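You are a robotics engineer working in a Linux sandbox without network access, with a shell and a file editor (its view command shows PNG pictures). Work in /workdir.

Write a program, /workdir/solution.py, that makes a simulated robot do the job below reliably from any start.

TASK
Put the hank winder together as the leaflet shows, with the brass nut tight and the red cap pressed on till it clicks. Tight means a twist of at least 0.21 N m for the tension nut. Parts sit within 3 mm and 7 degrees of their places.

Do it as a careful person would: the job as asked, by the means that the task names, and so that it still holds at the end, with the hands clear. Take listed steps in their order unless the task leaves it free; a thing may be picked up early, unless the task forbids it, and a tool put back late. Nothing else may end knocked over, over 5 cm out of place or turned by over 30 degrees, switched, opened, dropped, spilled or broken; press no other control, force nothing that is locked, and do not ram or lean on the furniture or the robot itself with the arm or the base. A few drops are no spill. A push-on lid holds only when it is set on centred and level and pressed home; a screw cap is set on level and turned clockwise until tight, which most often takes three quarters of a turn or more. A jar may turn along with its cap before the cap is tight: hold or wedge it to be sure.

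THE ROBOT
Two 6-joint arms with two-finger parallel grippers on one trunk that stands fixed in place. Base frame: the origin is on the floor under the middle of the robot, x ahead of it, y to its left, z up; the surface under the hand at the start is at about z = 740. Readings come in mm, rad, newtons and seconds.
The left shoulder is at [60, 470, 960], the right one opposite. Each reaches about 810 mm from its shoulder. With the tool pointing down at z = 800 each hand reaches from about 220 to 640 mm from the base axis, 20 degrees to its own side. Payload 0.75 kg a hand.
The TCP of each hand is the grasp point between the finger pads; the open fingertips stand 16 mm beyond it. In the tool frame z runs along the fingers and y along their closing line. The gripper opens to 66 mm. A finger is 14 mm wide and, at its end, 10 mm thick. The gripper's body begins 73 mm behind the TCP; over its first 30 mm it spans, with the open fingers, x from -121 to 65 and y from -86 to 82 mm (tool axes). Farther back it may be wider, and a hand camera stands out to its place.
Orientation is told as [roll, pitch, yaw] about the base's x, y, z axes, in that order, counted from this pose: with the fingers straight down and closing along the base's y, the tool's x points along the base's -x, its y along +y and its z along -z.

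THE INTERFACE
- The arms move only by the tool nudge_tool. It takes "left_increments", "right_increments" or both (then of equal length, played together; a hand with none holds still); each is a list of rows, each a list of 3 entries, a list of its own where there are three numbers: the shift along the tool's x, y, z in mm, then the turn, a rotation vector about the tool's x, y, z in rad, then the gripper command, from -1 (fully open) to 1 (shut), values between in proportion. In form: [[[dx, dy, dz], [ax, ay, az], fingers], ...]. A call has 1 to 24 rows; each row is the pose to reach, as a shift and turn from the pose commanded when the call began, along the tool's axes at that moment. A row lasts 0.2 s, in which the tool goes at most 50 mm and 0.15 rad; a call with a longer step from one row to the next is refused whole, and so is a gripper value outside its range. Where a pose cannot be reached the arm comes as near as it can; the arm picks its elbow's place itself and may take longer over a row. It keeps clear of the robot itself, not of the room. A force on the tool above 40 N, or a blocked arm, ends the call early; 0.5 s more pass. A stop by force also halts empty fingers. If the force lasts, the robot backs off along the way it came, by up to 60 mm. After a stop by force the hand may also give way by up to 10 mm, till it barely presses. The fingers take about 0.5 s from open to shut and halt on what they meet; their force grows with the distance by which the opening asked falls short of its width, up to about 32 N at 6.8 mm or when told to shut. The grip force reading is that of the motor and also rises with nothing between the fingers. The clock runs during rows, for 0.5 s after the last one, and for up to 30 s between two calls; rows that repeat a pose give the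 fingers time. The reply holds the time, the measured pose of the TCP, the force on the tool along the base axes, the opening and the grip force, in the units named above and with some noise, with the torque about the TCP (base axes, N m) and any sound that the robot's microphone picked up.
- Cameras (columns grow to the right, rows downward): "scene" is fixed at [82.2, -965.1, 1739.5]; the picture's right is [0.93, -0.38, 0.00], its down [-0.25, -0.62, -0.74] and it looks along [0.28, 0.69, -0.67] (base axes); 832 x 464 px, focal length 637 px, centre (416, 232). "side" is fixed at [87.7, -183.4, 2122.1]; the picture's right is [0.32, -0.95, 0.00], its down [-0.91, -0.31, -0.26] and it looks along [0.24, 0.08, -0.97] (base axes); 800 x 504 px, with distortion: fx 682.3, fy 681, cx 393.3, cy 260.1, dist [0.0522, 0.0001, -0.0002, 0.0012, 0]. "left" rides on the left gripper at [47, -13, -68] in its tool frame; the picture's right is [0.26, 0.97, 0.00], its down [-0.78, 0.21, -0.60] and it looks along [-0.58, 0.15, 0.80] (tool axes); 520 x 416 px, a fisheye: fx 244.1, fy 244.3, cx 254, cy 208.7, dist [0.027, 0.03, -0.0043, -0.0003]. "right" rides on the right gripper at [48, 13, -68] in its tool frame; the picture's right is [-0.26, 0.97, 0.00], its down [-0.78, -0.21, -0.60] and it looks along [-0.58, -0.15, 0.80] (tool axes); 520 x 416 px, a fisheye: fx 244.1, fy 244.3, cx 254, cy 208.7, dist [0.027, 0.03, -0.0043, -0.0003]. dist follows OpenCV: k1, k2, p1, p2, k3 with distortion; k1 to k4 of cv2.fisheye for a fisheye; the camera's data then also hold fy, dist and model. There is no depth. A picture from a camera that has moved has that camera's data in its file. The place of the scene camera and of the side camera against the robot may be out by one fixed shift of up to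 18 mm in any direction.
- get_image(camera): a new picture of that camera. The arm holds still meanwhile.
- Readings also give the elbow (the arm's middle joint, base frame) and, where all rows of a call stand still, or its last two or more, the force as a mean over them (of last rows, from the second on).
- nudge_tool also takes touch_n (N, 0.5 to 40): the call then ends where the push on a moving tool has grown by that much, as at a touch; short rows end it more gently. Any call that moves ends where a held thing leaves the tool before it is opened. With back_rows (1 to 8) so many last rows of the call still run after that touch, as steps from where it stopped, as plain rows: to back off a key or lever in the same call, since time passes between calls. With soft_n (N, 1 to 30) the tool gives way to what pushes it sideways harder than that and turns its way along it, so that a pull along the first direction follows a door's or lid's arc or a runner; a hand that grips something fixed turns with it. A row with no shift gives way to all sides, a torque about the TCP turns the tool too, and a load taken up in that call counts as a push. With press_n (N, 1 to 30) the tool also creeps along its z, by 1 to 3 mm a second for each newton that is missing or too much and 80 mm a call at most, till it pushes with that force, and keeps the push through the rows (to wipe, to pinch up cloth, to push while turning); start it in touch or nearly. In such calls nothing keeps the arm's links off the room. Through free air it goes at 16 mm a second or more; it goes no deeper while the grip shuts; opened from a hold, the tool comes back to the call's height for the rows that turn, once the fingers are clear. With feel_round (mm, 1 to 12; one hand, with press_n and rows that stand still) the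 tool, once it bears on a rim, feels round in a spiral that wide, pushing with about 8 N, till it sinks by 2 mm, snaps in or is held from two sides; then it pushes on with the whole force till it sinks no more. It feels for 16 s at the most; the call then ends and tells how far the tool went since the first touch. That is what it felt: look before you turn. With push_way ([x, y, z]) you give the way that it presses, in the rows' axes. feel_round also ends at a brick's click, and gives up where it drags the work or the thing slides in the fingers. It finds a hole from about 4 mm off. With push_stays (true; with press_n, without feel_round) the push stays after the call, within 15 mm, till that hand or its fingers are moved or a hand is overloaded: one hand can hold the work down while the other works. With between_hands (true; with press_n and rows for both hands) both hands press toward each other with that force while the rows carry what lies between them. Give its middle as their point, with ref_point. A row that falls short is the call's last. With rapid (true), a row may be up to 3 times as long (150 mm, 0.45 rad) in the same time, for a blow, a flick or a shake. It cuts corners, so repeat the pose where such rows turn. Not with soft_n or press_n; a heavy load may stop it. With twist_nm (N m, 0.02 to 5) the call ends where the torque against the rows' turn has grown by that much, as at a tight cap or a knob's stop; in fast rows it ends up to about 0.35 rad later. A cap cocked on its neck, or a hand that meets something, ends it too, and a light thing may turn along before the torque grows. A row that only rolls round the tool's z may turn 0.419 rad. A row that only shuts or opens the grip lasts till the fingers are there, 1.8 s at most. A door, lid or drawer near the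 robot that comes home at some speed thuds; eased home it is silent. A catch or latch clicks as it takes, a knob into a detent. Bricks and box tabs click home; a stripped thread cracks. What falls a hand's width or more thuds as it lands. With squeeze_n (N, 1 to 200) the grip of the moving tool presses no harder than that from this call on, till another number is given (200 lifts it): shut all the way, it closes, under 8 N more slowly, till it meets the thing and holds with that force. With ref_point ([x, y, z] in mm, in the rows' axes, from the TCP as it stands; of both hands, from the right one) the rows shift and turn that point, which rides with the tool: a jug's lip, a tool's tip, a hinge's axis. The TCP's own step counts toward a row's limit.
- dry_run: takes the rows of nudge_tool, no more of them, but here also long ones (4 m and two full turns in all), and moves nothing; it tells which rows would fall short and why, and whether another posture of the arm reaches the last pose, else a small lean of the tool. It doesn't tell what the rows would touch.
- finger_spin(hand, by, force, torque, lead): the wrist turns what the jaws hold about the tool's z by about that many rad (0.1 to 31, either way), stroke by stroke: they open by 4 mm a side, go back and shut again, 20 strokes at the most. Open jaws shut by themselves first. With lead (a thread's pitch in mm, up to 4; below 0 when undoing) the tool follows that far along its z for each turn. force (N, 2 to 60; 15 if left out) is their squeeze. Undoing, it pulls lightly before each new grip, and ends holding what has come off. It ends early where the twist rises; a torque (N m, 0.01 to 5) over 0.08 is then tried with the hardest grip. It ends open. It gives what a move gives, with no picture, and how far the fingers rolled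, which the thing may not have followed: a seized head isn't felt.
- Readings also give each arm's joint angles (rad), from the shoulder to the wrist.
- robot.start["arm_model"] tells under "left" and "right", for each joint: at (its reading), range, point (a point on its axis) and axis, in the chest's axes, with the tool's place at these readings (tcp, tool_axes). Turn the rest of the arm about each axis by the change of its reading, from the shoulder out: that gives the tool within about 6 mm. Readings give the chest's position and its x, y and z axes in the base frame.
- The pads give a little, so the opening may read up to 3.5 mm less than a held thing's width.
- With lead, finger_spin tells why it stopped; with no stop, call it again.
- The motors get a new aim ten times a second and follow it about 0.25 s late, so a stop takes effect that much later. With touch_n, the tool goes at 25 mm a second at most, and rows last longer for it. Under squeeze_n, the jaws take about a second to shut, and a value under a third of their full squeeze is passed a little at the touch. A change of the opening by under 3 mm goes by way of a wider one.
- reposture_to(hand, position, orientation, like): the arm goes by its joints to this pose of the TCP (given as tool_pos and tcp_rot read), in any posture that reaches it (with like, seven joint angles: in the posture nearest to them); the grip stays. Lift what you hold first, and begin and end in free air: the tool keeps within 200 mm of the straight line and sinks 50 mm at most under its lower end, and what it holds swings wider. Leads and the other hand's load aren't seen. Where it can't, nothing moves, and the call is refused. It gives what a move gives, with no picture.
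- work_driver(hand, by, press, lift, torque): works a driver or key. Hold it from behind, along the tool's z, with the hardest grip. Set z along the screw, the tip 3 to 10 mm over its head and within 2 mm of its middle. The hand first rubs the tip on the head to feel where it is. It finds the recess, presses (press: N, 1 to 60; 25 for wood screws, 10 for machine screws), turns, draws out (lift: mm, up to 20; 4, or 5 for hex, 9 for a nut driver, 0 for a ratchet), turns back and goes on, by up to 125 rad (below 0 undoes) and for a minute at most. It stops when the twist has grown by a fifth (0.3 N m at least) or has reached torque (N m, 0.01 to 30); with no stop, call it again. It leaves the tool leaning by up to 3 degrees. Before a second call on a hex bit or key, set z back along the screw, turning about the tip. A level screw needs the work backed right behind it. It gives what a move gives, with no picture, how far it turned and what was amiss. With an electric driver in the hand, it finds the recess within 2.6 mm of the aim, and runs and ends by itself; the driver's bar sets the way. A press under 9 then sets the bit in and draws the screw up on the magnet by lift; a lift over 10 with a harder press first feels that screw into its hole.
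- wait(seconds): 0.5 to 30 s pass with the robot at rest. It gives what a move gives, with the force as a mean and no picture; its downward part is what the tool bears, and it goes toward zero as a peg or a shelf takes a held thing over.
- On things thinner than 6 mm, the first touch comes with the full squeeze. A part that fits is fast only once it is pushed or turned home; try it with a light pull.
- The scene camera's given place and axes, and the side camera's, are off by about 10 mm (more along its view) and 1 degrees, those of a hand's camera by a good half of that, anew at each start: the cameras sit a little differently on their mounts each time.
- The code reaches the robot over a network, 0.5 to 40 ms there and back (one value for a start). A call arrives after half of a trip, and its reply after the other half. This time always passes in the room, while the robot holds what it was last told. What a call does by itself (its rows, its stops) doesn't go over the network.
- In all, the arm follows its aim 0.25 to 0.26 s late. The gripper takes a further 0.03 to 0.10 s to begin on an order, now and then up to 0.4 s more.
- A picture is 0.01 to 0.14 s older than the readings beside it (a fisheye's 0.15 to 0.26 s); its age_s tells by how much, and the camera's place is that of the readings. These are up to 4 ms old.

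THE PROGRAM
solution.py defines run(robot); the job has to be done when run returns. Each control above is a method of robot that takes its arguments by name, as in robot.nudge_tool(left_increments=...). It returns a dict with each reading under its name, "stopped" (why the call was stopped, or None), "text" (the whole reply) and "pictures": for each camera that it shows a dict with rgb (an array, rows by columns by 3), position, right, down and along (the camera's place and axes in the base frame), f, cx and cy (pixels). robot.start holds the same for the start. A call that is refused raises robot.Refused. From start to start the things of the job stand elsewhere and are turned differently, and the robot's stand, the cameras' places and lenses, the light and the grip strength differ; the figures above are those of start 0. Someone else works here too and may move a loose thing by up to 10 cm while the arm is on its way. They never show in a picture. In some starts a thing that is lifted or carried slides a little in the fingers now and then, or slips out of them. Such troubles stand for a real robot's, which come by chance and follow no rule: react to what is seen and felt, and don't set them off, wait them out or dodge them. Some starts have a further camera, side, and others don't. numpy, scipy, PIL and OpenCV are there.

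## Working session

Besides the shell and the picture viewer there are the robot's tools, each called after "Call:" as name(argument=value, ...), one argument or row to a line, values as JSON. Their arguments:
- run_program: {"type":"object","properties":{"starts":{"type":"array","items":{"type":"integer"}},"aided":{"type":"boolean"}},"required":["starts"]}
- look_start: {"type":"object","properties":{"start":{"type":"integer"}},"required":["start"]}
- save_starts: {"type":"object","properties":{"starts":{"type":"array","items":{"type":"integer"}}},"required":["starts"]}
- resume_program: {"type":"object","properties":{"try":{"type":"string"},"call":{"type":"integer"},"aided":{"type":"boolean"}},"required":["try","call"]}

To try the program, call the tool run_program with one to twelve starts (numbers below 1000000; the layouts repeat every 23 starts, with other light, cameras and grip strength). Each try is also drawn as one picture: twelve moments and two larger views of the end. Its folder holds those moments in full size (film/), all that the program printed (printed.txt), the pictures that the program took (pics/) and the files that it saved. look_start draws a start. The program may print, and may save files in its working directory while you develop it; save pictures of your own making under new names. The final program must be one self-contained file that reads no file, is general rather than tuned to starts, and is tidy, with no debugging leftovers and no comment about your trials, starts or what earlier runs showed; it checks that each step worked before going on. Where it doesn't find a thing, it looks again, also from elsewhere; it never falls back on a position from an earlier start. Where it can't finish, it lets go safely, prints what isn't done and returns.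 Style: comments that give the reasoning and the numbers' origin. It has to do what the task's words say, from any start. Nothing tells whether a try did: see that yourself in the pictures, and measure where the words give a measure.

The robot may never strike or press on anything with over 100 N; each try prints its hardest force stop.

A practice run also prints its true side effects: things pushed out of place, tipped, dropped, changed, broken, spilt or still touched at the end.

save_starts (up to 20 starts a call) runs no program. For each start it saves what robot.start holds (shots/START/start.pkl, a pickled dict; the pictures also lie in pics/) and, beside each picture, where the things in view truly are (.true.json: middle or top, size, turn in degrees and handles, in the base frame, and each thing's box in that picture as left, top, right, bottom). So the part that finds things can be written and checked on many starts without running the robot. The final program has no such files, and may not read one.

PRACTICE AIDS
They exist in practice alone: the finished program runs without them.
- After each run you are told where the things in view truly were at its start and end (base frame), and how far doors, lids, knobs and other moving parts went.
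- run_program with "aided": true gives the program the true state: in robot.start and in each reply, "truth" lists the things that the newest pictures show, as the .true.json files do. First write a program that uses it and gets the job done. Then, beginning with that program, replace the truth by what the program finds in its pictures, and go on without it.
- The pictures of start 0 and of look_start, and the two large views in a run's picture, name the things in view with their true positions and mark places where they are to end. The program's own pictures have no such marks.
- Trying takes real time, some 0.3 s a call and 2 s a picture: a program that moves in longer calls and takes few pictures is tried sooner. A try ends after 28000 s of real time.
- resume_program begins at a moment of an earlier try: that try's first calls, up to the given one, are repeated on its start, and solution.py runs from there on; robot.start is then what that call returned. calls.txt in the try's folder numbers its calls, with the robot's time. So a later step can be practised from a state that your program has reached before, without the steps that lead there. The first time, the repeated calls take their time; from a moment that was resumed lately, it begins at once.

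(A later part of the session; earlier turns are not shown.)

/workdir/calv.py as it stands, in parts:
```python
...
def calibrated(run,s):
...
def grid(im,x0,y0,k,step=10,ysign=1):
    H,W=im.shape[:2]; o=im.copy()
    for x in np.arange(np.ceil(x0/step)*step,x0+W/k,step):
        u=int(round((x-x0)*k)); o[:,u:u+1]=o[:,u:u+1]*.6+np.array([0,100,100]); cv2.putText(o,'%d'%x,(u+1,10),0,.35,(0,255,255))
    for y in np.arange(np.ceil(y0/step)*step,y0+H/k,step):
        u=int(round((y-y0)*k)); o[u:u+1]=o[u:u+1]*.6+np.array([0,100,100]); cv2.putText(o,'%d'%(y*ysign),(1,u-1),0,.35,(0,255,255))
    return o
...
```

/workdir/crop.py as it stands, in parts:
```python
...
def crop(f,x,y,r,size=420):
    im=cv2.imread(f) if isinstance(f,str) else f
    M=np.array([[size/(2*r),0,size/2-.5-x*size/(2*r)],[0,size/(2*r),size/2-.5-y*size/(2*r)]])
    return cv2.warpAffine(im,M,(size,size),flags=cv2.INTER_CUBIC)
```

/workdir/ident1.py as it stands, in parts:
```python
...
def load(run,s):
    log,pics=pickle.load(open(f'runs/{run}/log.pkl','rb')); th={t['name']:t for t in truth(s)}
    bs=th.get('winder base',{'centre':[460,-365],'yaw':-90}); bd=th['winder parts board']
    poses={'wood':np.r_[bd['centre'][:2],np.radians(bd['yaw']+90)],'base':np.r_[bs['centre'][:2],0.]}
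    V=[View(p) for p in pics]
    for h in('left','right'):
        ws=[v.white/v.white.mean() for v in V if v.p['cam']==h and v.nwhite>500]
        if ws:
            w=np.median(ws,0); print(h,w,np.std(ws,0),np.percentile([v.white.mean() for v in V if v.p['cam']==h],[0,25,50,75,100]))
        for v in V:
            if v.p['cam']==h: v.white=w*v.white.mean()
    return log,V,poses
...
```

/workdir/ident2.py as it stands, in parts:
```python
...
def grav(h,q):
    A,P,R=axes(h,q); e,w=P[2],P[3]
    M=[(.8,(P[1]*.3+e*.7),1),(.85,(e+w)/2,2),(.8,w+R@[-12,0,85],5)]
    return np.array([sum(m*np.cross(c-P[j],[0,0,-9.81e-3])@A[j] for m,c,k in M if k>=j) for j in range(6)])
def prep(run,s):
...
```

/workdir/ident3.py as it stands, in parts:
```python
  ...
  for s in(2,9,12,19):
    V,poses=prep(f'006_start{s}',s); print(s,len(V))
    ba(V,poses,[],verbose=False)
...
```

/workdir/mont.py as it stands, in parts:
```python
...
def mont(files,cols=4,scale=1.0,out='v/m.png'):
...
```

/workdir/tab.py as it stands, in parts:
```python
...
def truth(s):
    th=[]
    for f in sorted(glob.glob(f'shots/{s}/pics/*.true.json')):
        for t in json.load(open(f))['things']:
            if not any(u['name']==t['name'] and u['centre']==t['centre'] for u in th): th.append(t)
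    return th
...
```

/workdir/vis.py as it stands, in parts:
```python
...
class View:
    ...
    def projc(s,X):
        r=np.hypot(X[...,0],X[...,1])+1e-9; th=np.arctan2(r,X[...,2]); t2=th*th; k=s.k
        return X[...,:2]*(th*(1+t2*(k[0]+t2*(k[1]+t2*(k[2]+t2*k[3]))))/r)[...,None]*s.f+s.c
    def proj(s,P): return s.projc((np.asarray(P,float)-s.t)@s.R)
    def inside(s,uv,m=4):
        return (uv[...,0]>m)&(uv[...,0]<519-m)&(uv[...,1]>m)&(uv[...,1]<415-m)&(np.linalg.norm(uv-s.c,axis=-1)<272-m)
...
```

View /workdir/start0/pics/000_scene.png

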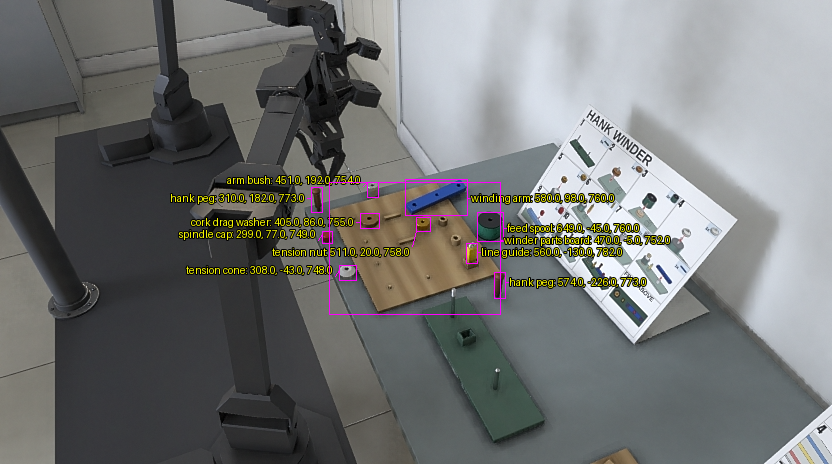

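View /workdir/start0/pics/000_side.png

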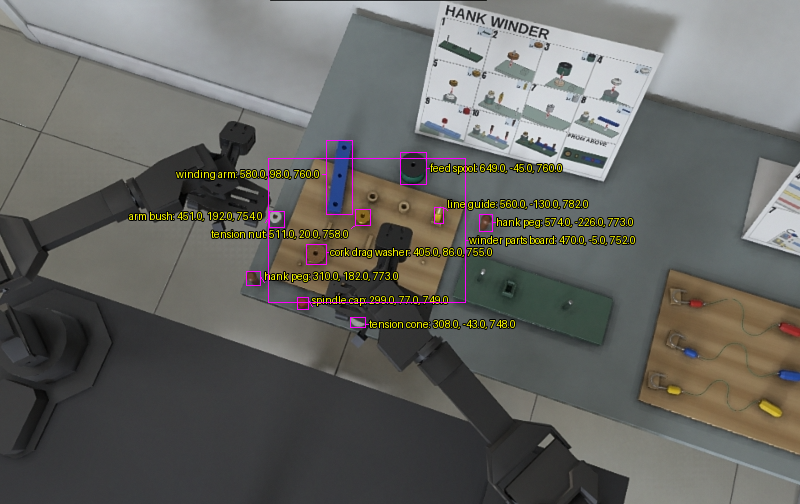

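View /workdir/start0/pics/000_left.png

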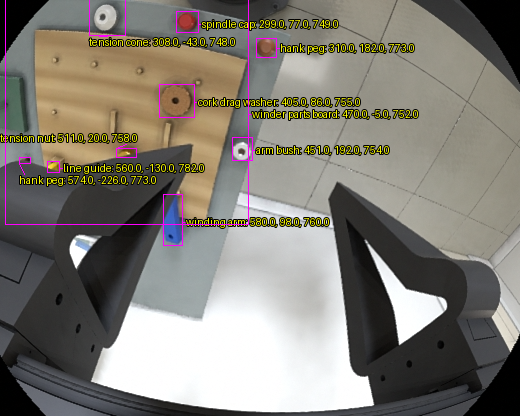

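```bash
cd /workdir && cat ident2.py mont.py crop.py; ls runs runs/* v | head -150; cat shots/0/pics/000_side.true.json | python3 -m json.tool --compact | head -c 3500
```

```text
import pickle,sys,os
from ident1 import *
CAM={'right':(np.array([47.8,12.7,-68.]),None),'left':(np.array([47.8,-12.7,-68.]),None)}
def axes(h,q):
    R=Rz(q[0]); A=[R[:,2],R[:,1]]; P=[SH[h],SH[h]]
    R=R@Ry(q[1]); e=SH[h]+R@UP; R=R@Ry(q[2]); w=e+R[:,2]*FORE
    A+=[R[:,1],R[:,2]]; R=R@Rz(q[3]); A.append(R[:,1]); R=R@Ry(q[4]); A.append(R[:,2]); R=R@Rz(q[5])
    return np.array(A),np.array(P+[e,w,w,w]),R
def grav(h,q):
    A,P,R=axes(h,q); e,w=P[2],P[3]
    M=[(.8,(P[1]*.3+e*.7),1),(.85,(e+w)/2,2),(.8,w+R@[-12,0,85],5)]
    return np.array([sum(m*np.cross(c-P[j],[0,0,-9.81e-3])@A[j] for m,c,k in M if k>=j) for j in range(6)])
def prep(run,s):
    fn=f'v/{run}.pkl'
    if os.path.exists(fn): return pickle.load(open(fn,'rb'))
    log,V,poses=load(run,s); out=[]
    for v in V:
        sd=fit(v,poses); h=v.p['cam']; st=v.p['state']
        v.h=h; v.q=ik(h,np.array(st[h+'_tool_pos']),rpy2R(st[h+'_tcp_rot'])); v.width=st[h+'_width']
        n=v.p['n']; qs=[canon(h,l[2][h+'_joint angles']) for l in log[:n] if 'time' in l[2]]
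        v.qc=ik(h,*log[n-1][3][h]); dq=np.diff(np.array(qs),axis=0)
        v.dirs=np.array([np.sign(dq[abs(dq[:,j])>.003,j][-1]) if (abs(dq[:,j])>.003).any() else 0 for j in range(6)])
        v.p=None; v.rgb=None
        if sd is not None and len(v.r)>40 and np.median(abs(v.r))<.6: out.append(v)
    pickle.dump((out,poses),open(fn,'wb')); return out,poses
def ba(V,poses,feat,resid=(1e-2,1e-4),verbose=True):
    # parameters
    names=[];sig=[]
    def add(n,s): names.append(n); sig.append(s)
    for h in('left','right'):
        for j in range(6): add((h,'off',j),.05)
        for j in range(6): add((h,'mnt',j),10 if j<3 else .02)
        for f,js,s in feat:
            for j in js: add((h,f,j),s)
    for j in range(3): add(('wood','pose',j),1 if j<2 else .01)
    for c in('wood','base'):
        for j in range(3): add((c,'size',j),2)
    sig=np.array(sig); x=np.zeros(len(sig)); ix={n:i for i,n in enumerate(names)}
    g=lambda x,*n: x[ix[n]] if n in ix else 0.
    for v in V:
        v.tau=grav(v.h,v.q); p,R=fk(v.h,v.q); v.mt=R.T@(v.t0-p); v.mR=R.T@v.R0; v.e=np.zeros(6)
    def cam(v,x):
        h=v.h; G=lambda f,n=6:np.array([g(x,h,f,j) for j in range(n)])
        q=v.q+G('off')+G('grav')*v.tau+G('gsign')*np.tanh(v.tau/.03)+G('dir')*v.dirs+G('gain')*(v.q-[0,0,1.4,0,1.3,0])+G('sin')*np.sin(2*v.q)
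        L=G('len'); R=Rz(q[0])@Ry(q[1]); p=R@(UP+[0,L[3],L[0]]); R=R@Ry(q[2]); p=p+R[:,2]*(FORE+L[1]); R=R@Rz(q[3])@Ry(q[4])@Rz(q[5]); p=p+R[:,2]*HAND
        B=G('foot'); Rb=rv(B[3:]*.002); p=SH[h]+B[:3]+Rb@p; R=Rb@R
        m=G('mnt'); return p+R@(v.mt+m[:3]),R@rv(m[3:])@v.mR
    def pts(v,x):
        out=[]
        for e in v.E:
            c=e['cls']; P=e['P'].copy(); S=np.array(SIZE[c],float); P*=(S+[g(x,c,'size',j) for j in range(3)])/S
            out.append(world({'P':P},poses[c]+[g(x,c,'pose',j) for j in range(3)]))
        return np.vstack(out)
    We=np.diag(1/np.r_[[resid[0]]*3,[resid[1]]*3]**2)
    for it in range(7):
        H=np.diag(1/sig**2); b=x/sig**2; allr=[]; keep=[]
        for v in V:
            t,R=cam(v,x); n=np.vstack([e['n'] for e in v.E]); m=np.vstack([e['uv'] for e in v.E]); P=pts(v,x)
            v.t=t+v.e[:3]; v.R=rv(v.e[3:])@R
            uv,Jc=cam_jac(v,P,n); r=((uv-m)*n).sum(1); J=np.zeros((len(r),len(x)))
            for i,nm in enumerate(names):
                x2=x.copy(); d=sig[i]*1e-3; x2[i]+=d
                if nm[0]==v.h: t2,R2=cam(v,x2); J[:,i]=Jc@np.r_[t2-t,cv2.Rodrigues(R2@R.T)[0].ravel()*0+0.5*np.array([(R2@R.T)[2,1]-(R2@R.T)[1,2],(R2@R.T)[0,2]-(R2@R.T)[2,0],(R2@R.T)[1,0]-(R2@R.T)[0,1]])]/d
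                elif nm[0] in SIZE: J[:,i]=-(Jc[:,:3]*(pts(v,x2)-P)).sum(1)/d
            sc=[20,5,2,1,.6,.5,.5][it]; w=1/(1+(r/sc)**2)/.5**2*.3
            Hee=Jc.T@(Jc*w[:,None])+We; Hex=Jc.T@(J*w[:,None]); be=Jc.T@(w*r)+We@v.e; K=np.linalg.inv(Hee)
            H+=J.T@(J*w[:,None])-Hex.T@K@Hex; b+=J.T@(w*r)-Hex.T@K@be; keep.append((K,Hex,be)); allr.append(r); v.r=r
        d=-np.linalg.solve(H,b); x+=d
        for v,(K,Hex,be) in zip(V,keep): v.e-=K@(be+Hex@d)
    r=np.concatenate(allr); sd=np.sqrt(np.diag(np.linalg.inv(H)))
    E=np.array([v.e for v in V])
    print([f[0] for f in feat],'med',np.median(abs(r)).round(3),'p90',np.percentile(abs(r),90).round(3),'resid',E[:,:3].std(0),np.degrees(E[:,3:].std(0)))
    if verbose:
        for key in dict.fromkeys(n[:2] for n in names):
            I=[i for i,n in enumerate(names) if n[:2]==key]; k=np.array([57.3 if sig[i]<.2 else 1 for i in I])
            print('   ',key,x[I]*k,'+-',sd[I]*k)
    return x,names
if __name__=='__main__':
    V,poses=prep(sys.argv[1],int(sys.argv[2]))
    GR=('grav',[1,2,3,4,5],.05); GS=('gsign',[1,2,3,4,5],.02); DR=('dir',range(6),.02); GA=('gain',range(6),.03); LN=('len',[0,1,3],3); FT=('foot',range(6),5)
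    ba(V,poses,[],verbose=False)
    ba(V,poses,[GR],verbose=False)
    ba(V,poses,[GR,GS],verbose=False)
    ba(V,poses,[GR,GS,DR],verbose=False)
    ba(V,poses,[GR,GS,DR,GA,LN,FT])
import sys,cv2,glob,numpy as np
def mont(files,cols=4,scale=1.0,out='v/m.png'):
    ims=[]
    for f in files:
        im=cv2.imread(f) if isinstance(f,str) else f
        im=cv2.resize(im,None,fx=scale,fy=scale,interpolation=cv2.INTER_AREA if scale<1 else cv2.INTER_CUBIC)
        if isinstance(f,str): cv2.putText(im,f.split('/')[-1][:-4],(4,14),0,.5,(0,255,255),1)
        ims.append(im)
    H=max(i.shape[0] for i in ims);W=max(i.shape[1] for i in ims)
    ims=[np.pad(i,((0,H-i.shape[0]),(0,W-i.shape[1]),(0,0))) for i in ims]
    while len(ims)%cols: ims.append(ims[0]*0)
    cv2.imwrite(out,np.vstack([np.hstack(ims[i:i+cols]) for i in range(0,len(ims),cols)]))
if __name__=='__main__':
    mont(sys.argv[4:],int(sys.argv[1]),float(sys.argv[2]),sys.argv[3])
import sys,cv2,numpy as np
from mont import mont
def crop(f,x,y,r,size=420):
    im=cv2.imread(f) if isinstance(f,str) else f
    M=np.array([[size/(2*r),0,size/2-.5-x*size/(2*r)],[0,size/(2*r),size/2-.5-y*size/(2*r)]])
    return cv2.warpAffine(im,M,(size,size),flags=cv2.INTER_CUBIC)
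runs:
003_start22
004_start0
005_start0
006_start12
006_start19
006_start2
006_start9
007_start2

runs/003_start22:
pics

runs/004_start0:
calls.txt
film
film.png
pics
printed.txt
solution.py

runs/005_start0:
calls.txt
film
film.png
log.pkl
pics
printed.txt
solution.py

runs/006_start12:
calls.txt
film
film.png
log.pkl
pics
printed.txt
solution.py

runs/006_start19:
calls.txt
film
film.png
log.pkl
pics
printed.txt
solution.py

runs/006_start2:
calls.txt
film
film.png
log.pkl
pics
printed.txt
solution.py

runs/006_start9:
calls.txt
film
film.png
log.pkl
pics
printed.txt
solution.py

runs/007_start2:
calls.txt
film
film.png
log.pkl
pics
printed.txt
solution.py

v:
005_start0.pkl
005_start0_cal.pkl
006_start12.pkl
006_start12_cal.pkl
006_start19.pkl
006_start19_cal.pkl
006_start2.pkl
006_start2_cal.pkl
006_start9.pkl
006_start9_cal.pkl
l.png
m.png
m2.png
{"time_s":0.0,"things":[{"name":"cork drag washer","centre":[405.0,86.0,755.0],"size":[42.0,42.0,12.0],"yaw":110.0,"tilt":0,"foot_top_z":[749.0,761.0],"box":[306,244,326,264]},{"name":"feed spool","centre":[649.0,-45.0,760.0],"size":[56.0,56.0,40.0],"yaw":-63.0,"tilt":0,"foot_top_z":[740.0,780.0],"box":[400,152,426,184]},{"name":"tension cone","centre":[308.0,-43.0,748.0],"size":[36.0,36.0,16.0],"yaw":107.0,"tilt":0,"foot_top_z":[740.0,756.0],"box":[350,317,365,327]},{"name":"line guide","centre":[560.0,-130.0,782.0],"size":[12.0,18.0,66.0],"yaw":-90.0,"tilt":0,"foot_top_z":[749.0,815.0],"box":[434,207,443,223]},{"name":"arm bush","centre":[451.0,192.0,754.0],"size":[26.0,26.0,28.0],"yaw":-41.0,"tilt":0,"foot_top_z":[740.0,768.0],"box":[269,211,284,227]},{"name":"winding arm","centre":[580.0,98.0,760.0],"size":[160.0,28.0,16.0],"yaw":11.0,"tilt":15,"foot_top_z":[749.0,772.0],"box":[326,140,352,214]},{"name":"hank peg","centre":[310.0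,182.0,773.0],"size":[21.0,21.0,67.0],"yaw":-110.0,"tilt":0,"foot_top_z":[740.0,807.0],"box":[246,271,260,285]},{"name":"hank peg","centre":[574.0,-226.0,773.0],"size":[21.0,21.0,67.0],"yaw":65.0,"tilt":0,"foot_top_z":[740.0,807.0],"box":[479,214,492,231]},{"name":"tension nut","centre":[511.0,20.0,758.0],"size":[32.0,32.0,19.0],"yaw":85.0,"tilt":0,"foot_top_z":[749.0,768.0],"box":[355,209,370,225]},{"name":"spindle cap","centre":[299.0,77.0,749.0],"size":[22.0,22.0,19.0],"yaw":-137.0,"tilt":0,"foot_top_z":[740.0,759.0],"box":[297,297,308,309]},{"name":"winder parts board","centre":[470.0,-5.0,752.0],"size":[340.0,280.0,25.0],"yaw":-90.0,"tilt":0,"foot_top_z":[740.0,765.0],"box":[268,158,465,302]}]}
```

```bash
cd /workdir && cat > t.py <<'EOF'
from calv import *
from crop import crop
ims=[]
for run,s in (('006_start2',2),('006_start9',9),('006_start19',19)):
    V,poses,X=calibrated(run,s)
    for t in truth(s):
        if t['name'] in('winder parts board','winder base') or t['name'] not in ('cork drag washer','feed spool','tension cone','line guide','arm bush','hank peg','tension nut','spindle cap'): continue
        c=np.array(t['centre']); best=None
        for v in V:
            uv=v.proj(c); d=np.linalg.norm(c-v.t)
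            if v.inside(uv,40) and (uv[1]<140 or abs(uv[0]-260)<50 and uv[1]<330) and v.width>60 and(best is None or d<best[0]): best=(d,v,uv)
        if best:
            d,v,uv=best; im=crop(v.rgb[...,::-1].copy(),*uv,244/d*45,200); cv2.putText(im,'%s %d'%(t['name'][-8:],d),(2,12),0,.45,(0,255,255)); ims.append(im)
mont(ims,8,1)
EOF
python3 t.py >/dev/null; cat runs/005_start0/solution.py | head -50
```

```text
import sys
sys.path.insert(0,'/workdir')
from dev import *
def run(robot):
    b=Bot(robot); d=np.radians
    T=[([420,-260,960],0,0,0),([440,-255,880],0,0,0),([430,-255,850],0,20,0),([440,-330,830],0,0,0),([440,-330,800],0,30,0),([440,-445,850],0,0,0),([420,-445,820],0,30,0),
       ([450,-250,950],0,30,0),([560,-220,960],0,60,0),([580,-260,900],0,60,0),([580,-140,900],20,60,20),([520,-150,900],30,30,30),([530,-140,840],30,40,30),([540,-225,840],0,30,0),([500,-150,920],40,40,40),
       ([600,-70,830],38,45,38),([450,-80,900],45,30,45),([300,-60,880],45,0,0),([295,-55,800],45,0,0),([295,55,830],45,0,0),([295,60,790],45,20,60),([350,30,860],45,20,45),([380,60,810],50,35,55),([470,0,860],45,35,45),([490,0,805],45,35,45),([400,-200,1000],0,0,0)]
    for p,yaw,tilt,tw in T:
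        R=tool_R(d(yaw),d(tilt),d(tw))
        if ik('right',np.array(p),R) is None: print('unreach',p); continue
        r=b.move('right',p,R,hold=1)
        print(b.n,p,yaw,tilt,*b.err('right'),r['right_ft_force'])
        b.pic('right')
    b.save()
```

View /workdir/v/m.png

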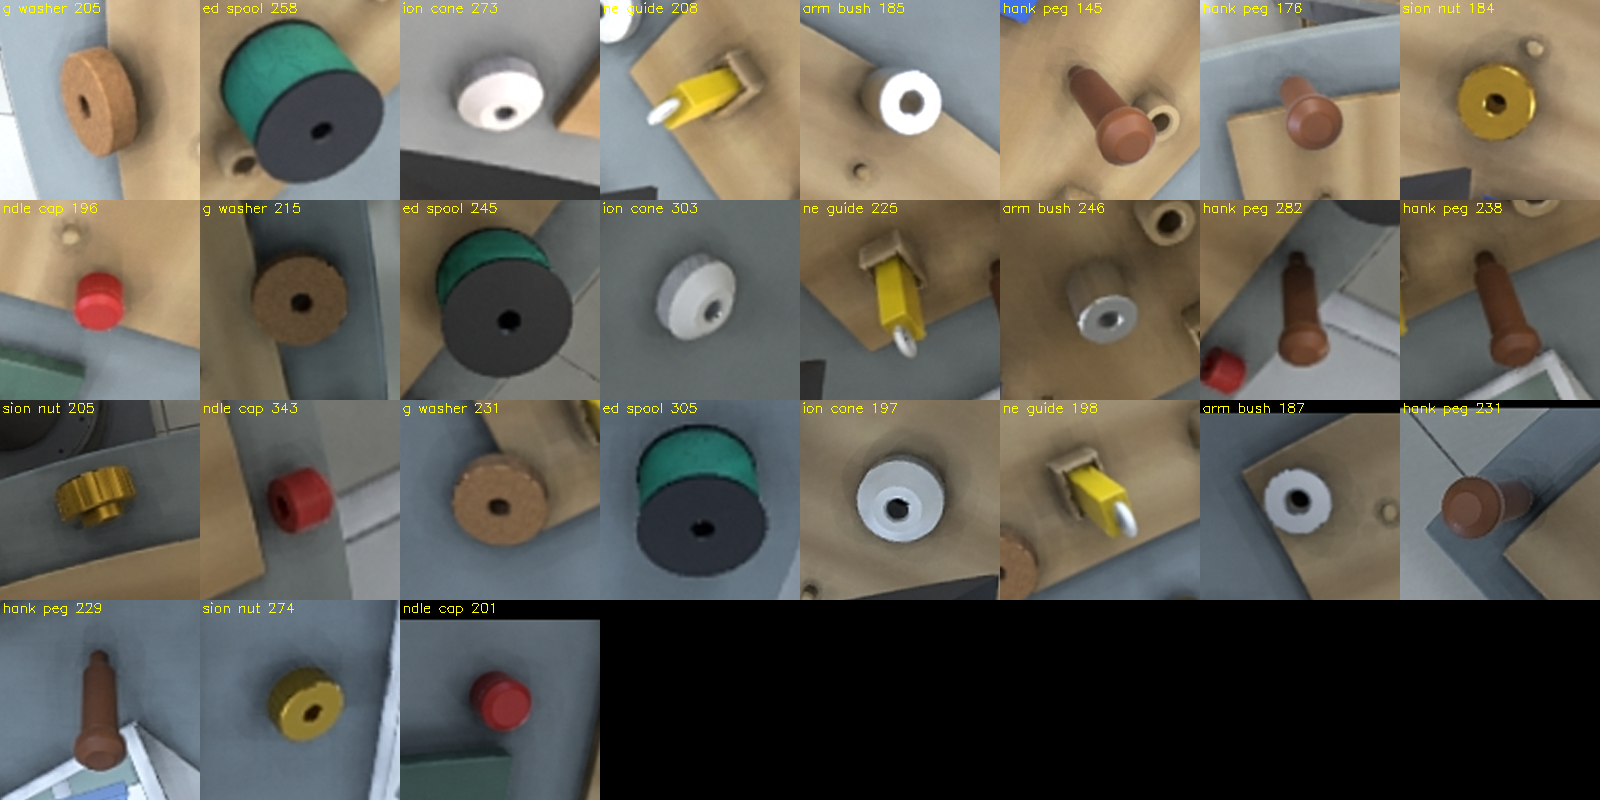

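```bash
cd /workdir && cat > t.py <<'EOF'
from calv import *
ims=[]
for run,s in (('006_start2',2),('006_start9',9),('006_start19',19)):
    V,poses,X=calibrated(run,s)
    for h in ('right','left'):
        W=[v for v in V if v.h==h]
        for v in (W[0],W[2],W[4]):
            print(s,h,v.width,v.mt)
            k=4; Y,Z=np.meshgrid(np.arange(-60,60,1/k),np.arange(25,-55,-1/k))
            P=np.stack([Y*0+3,Y,Z],-1); uv=v.projc((P-v.mt)@v.mR)
            im=cv2.remap(v.rgb[...,::-1].copy(),uv.astype(np.float32),None,cv2.INTER_CUBIC)
            im=(255*(im/255.)**.6).astype(np.uint8)
            if h=='right' or s==9: ims.append(grid(im,-60,-25,k,ysign=-1))
mont(ims,3,1)
EOF
python3 t.py
```

```text
2 right 66.0 [ 48.69  11.66 -73.28]
2 right 33.0 [ 48.81  11.62 -73.22]
2 right 0.2 [ 49.04  11.42 -73.14]
2 left 66.1 [ 44.61 -11.67 -60.63]
2 left 33.2 [ 44.52 -11.66 -61.14]
2 left 0.3 [ 44.66 -11.52 -61.07]
9 right 65.8 [ 37.32   9.44 -56.7 ]
9 right 32.6 [ 37.21   9.52 -56.59]
9 right 0.0 [ 36.89   9.26 -56.74]
9 left 66.1 [ 44.8  -17.08 -68.01]
9 left 32.7 [ 44.58 -16.9  -67.86]
9 left 0.0 [ 44.39 -16.88 -67.97]
19 right 65.9 [ 55.3   15.3  -68.31]
19 right 33.0 [ 54.68  14.96 -68.29]
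19 right 0.0 [ 55.18  15.18 -67.95]
19 left 66.2 [ 46.24 -14.89 -69.81]
19 left 33.0 [ 46.03 -14.93 -70.  ]
19 left 0.0 [ 46.19 -14.78 -69.77]
```

View /workdir/v/m.png

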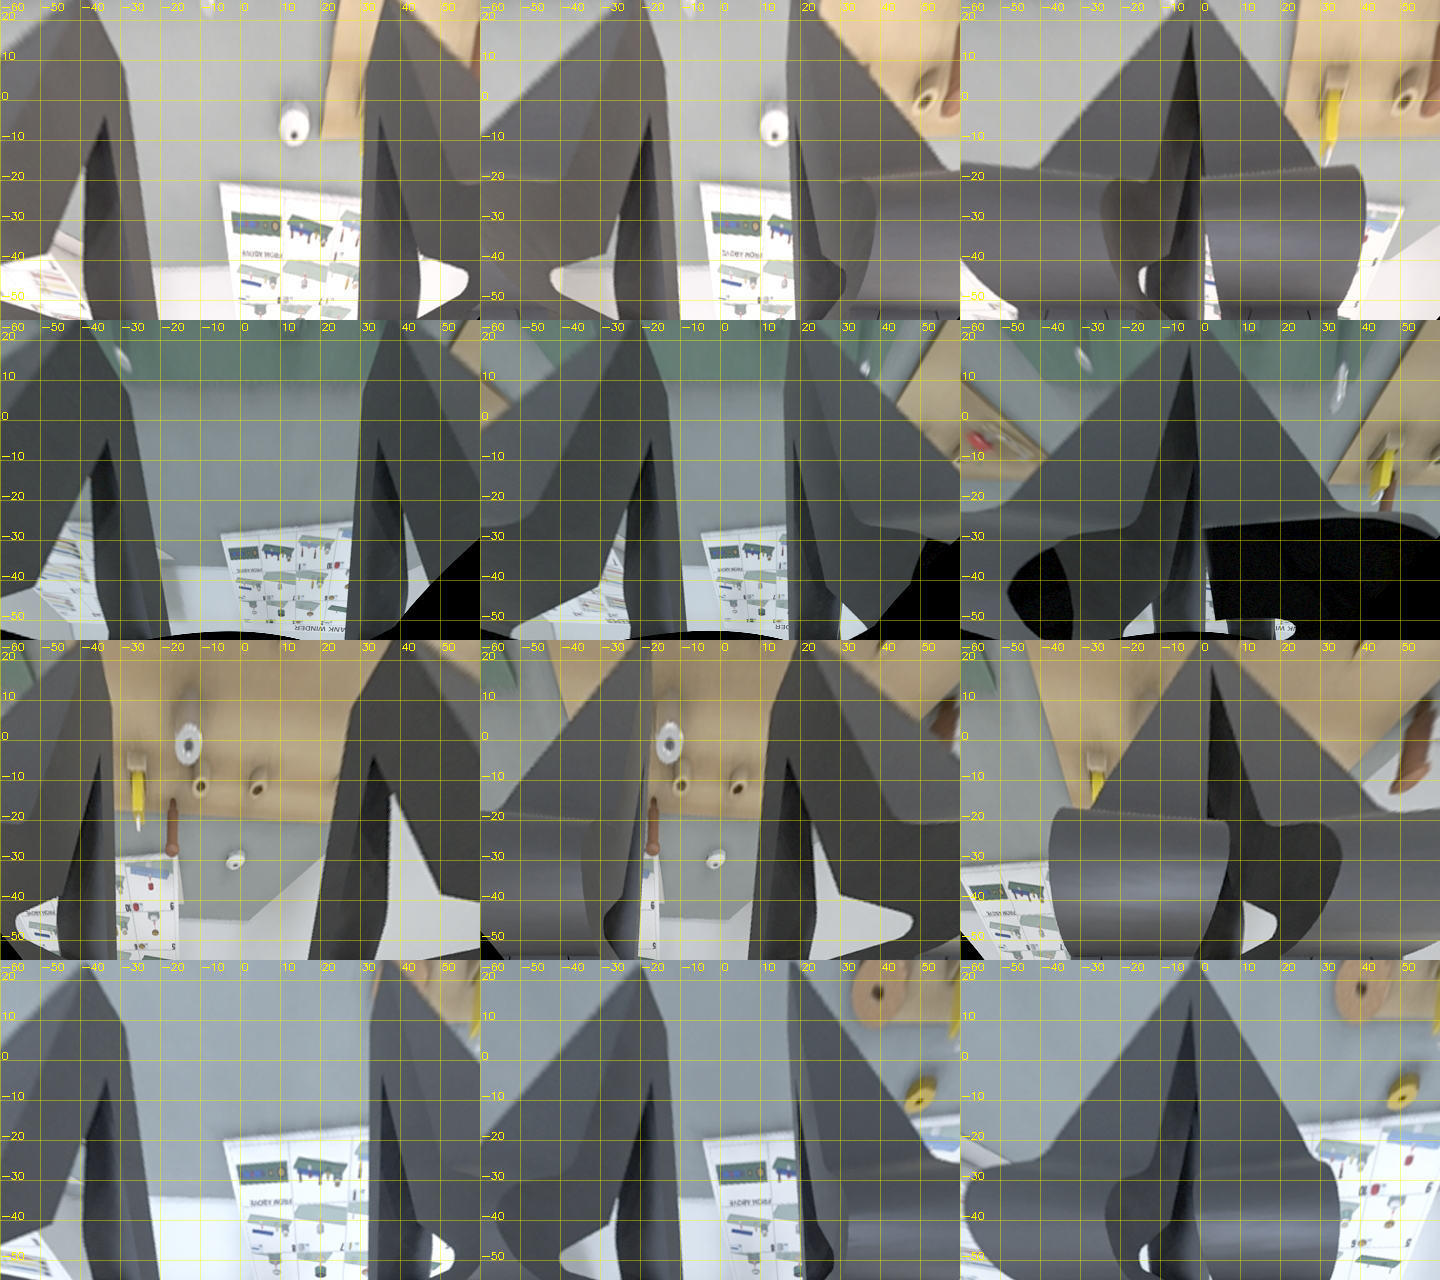

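```bash
cd /workdir && cat > t.py <<'EOF'
from ident3 import *
for s in (2,9,12,19):
    V,poses=prep(f'006_start{s}',s)
    for h in ('left','right'):
        W=[v for v in V if v.h==h and v.qc is not None][4:]
        out=[]
        for j in range(6):
            e=np.degrees([v.qc[j]-v.q[j] for v in W]); d=np.array([v.dirs[j] for v in W]); t=np.array([grav(h,v.q)[j] for v in W])
            A=np.stack([d*0+1,d,t,d*abs(t)],1) if j in(1,2) else np.stack([d*0+1,d,t],1) if j in (3,4) else np.stack([d*0+1,d],1)
            w=np.ones(len(e))
            for _ in range(10):
                c=np.linalg.lstsq(A*w[:,None],e*w,rcond=None)[0]; r=e-A@c; w=1/np.sqrt(1+(r/.15)**2)
            out.append('%s m%.2f'%(np.array2string(c,precision=2,separator=' ').replace('  ',' '),np.median(abs(r))))
        print(s,h,len(W),*out)
print(np.percentile([grav(v.h,v.q) for v in V],[5,50,95],axis=0))
log,pics=pickle.load(open('runs/006_start2/log.pkl','rb')); p=pics[3]; print({k:v for k,v in p.items() if k not in('rgb','truth','state')}); print(log[3][2]['text'] if 'time' in log[3][2] else log[2][2]['text'])
EOF
python3 t.py
```

```text
2 left 35 [-0.07 0.11] m0.07 [ 0.71 0.11 -0.16 0.14] m0.10 [ 0.62 0.48 -0.16 -0.01] m0.19 [ 0.16 0.01 -0.6 ] m0.18 [ 0.01 0.19 -0.44] m0.14 [-0.07 0.2 ] m0.16
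2 right 36 [0.14 0.05] m0.13 [ 0.89 0.55 -0.17 0.06] m0.13 [-1.14 0.76 0.28 -0.1 ] m0.19 [-0.33 0.17 -1.24] m0.22 [-0.09 0.17 0.21] m0.17 [0.19 0.22] m0.20
9 left 36 [0.05 0.13] m0.06 [ 0.89 0.79 -0.22 0.02] m0.12 [-2.77 0.81 0.83 -0.15] m0.18 [-0.35 0.21 1.43] m0.19 [-0.06 0.15 -0.42] m0.20 [0.12 0.22] m0.21
9 right 35 [0.07 0.1 ] m0.09 [ 0.06 0.91 -0.02 -0.01] m0.23 [ 0.22 0.76 -0.08 -0.15] m0.16 [-0.36 0.09 1.29] m0.21 [ 0.03 -0.01 -0.96] m0.15 [0.13 0.25] m0.19
12 left 35 [0.06 0.08] m0.07 [ 0.37 0.94 -0.11 0.01] m0.18 [-2.17 -0.17 0.63 0.15] m0.22 [-0.04 -0.01 0.08] m0.29 [ 0.05 0.05 -1.53] m0.17 [-0.02 0.18] m0.22
12 right 36 [0.02 0.11] m0.08 [ 0.13 0.48 -0.08 0.08] m0.11 [-0.14 1.34 -0.02 -0.28] m0.18 [-0.42 0.05 1.13] m0.21 [ 0.08 0.13 -0.05] m0.09 [0.25 0.08] m0.23
19 left 36 [0.  0.11] m0.07 [ 0.72 0.53 -0.18 0.06] m0.09 [-2.16 1.05 0.66 -0.19] m0.17 [0.  0.26 1.07] m0.13 [ 0.  0.16 -1.04] m0.10 [0.06 0.15] m0.16
19 right 36 [0.04 0.12] m0.07 [ 0.61 0.63 -0.12 0.07] m0.11 [ 1.75 0.18 -0.56 0.07] m0.14 [-0.29 0.15 0.77] m0.23 [0.09 0.09 0.05] m0.17 [0.15 0.14] m0.19
[[ 0.    4.27  3.15 -0.16 -0.09 -0.03]
 [ 0.    7.2   3.53  0.01  0.12 -0.  ]
 [ 0.    9.39  3.79  0.18  0.31  0.04]]
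{'position': array([ 322.6, -107.6, 1014.1]), 'right': array([0.25, 0.97, 0.05]), 'down': array([ 0.66, -0.21,  0.72]), 'along': array([ 0.71, -0.15, -0.69]), 'f': 244.1, 'cx': 254.0, 'cy': 208.7, 'fy': 244.3, 'dist': array([ 0.03,  0.03, -0.  , -0.  ]), 'model': 'fisheye', 'age_s': 0.26, 'cam': 'right', 'n': 10}
time: 5.5
left_tool_pos: [250.3, 470.5, 1048.8]
left_tcp_rot: [-0.017, 0.002, 0.002]
left_ft_force: [8.5, -1.3, 1.8]
left_mean force: [9.04, -1.26, 2.93]
left_torque: [0.1, -0.27, 0.08]
left_width: 66.1
left_gripper_force: 0.2
left_joint angles: [-0.021, -0.56, 0.0, 2.122, 0.017, 1.583, -0.019]
left_elbow: [-47.2, 470.3, 1245.0]
right_tool_pos: [381.9, -119.2, 956.6]
right_tcp_rot: [0.011, -0.178, -0.002]
right_ft_force: [3.7, 3.4, 7.2]
right_mean force: [2.76, 4.0, 6.28]
right_torque: [-0.27, 0.36, -0.05]
right_width: 66.0
right_gripper_force: 0.1
right_joint angles: [0.883, 0.353, 0.0, 1.447, -0.14, 1.225, 0.922]
right_elbow: [163.9, -346.5, 1221.8]
right joints allow a turn about the tool's z of: [2.094, -3.84]
chest position: [0.1, -0.0, 960.2]
chest axes: [[1.0, 0.0, 0.0], [0.0, 1.0, 0.0], [0.0, 0.0, 1.0]]
```

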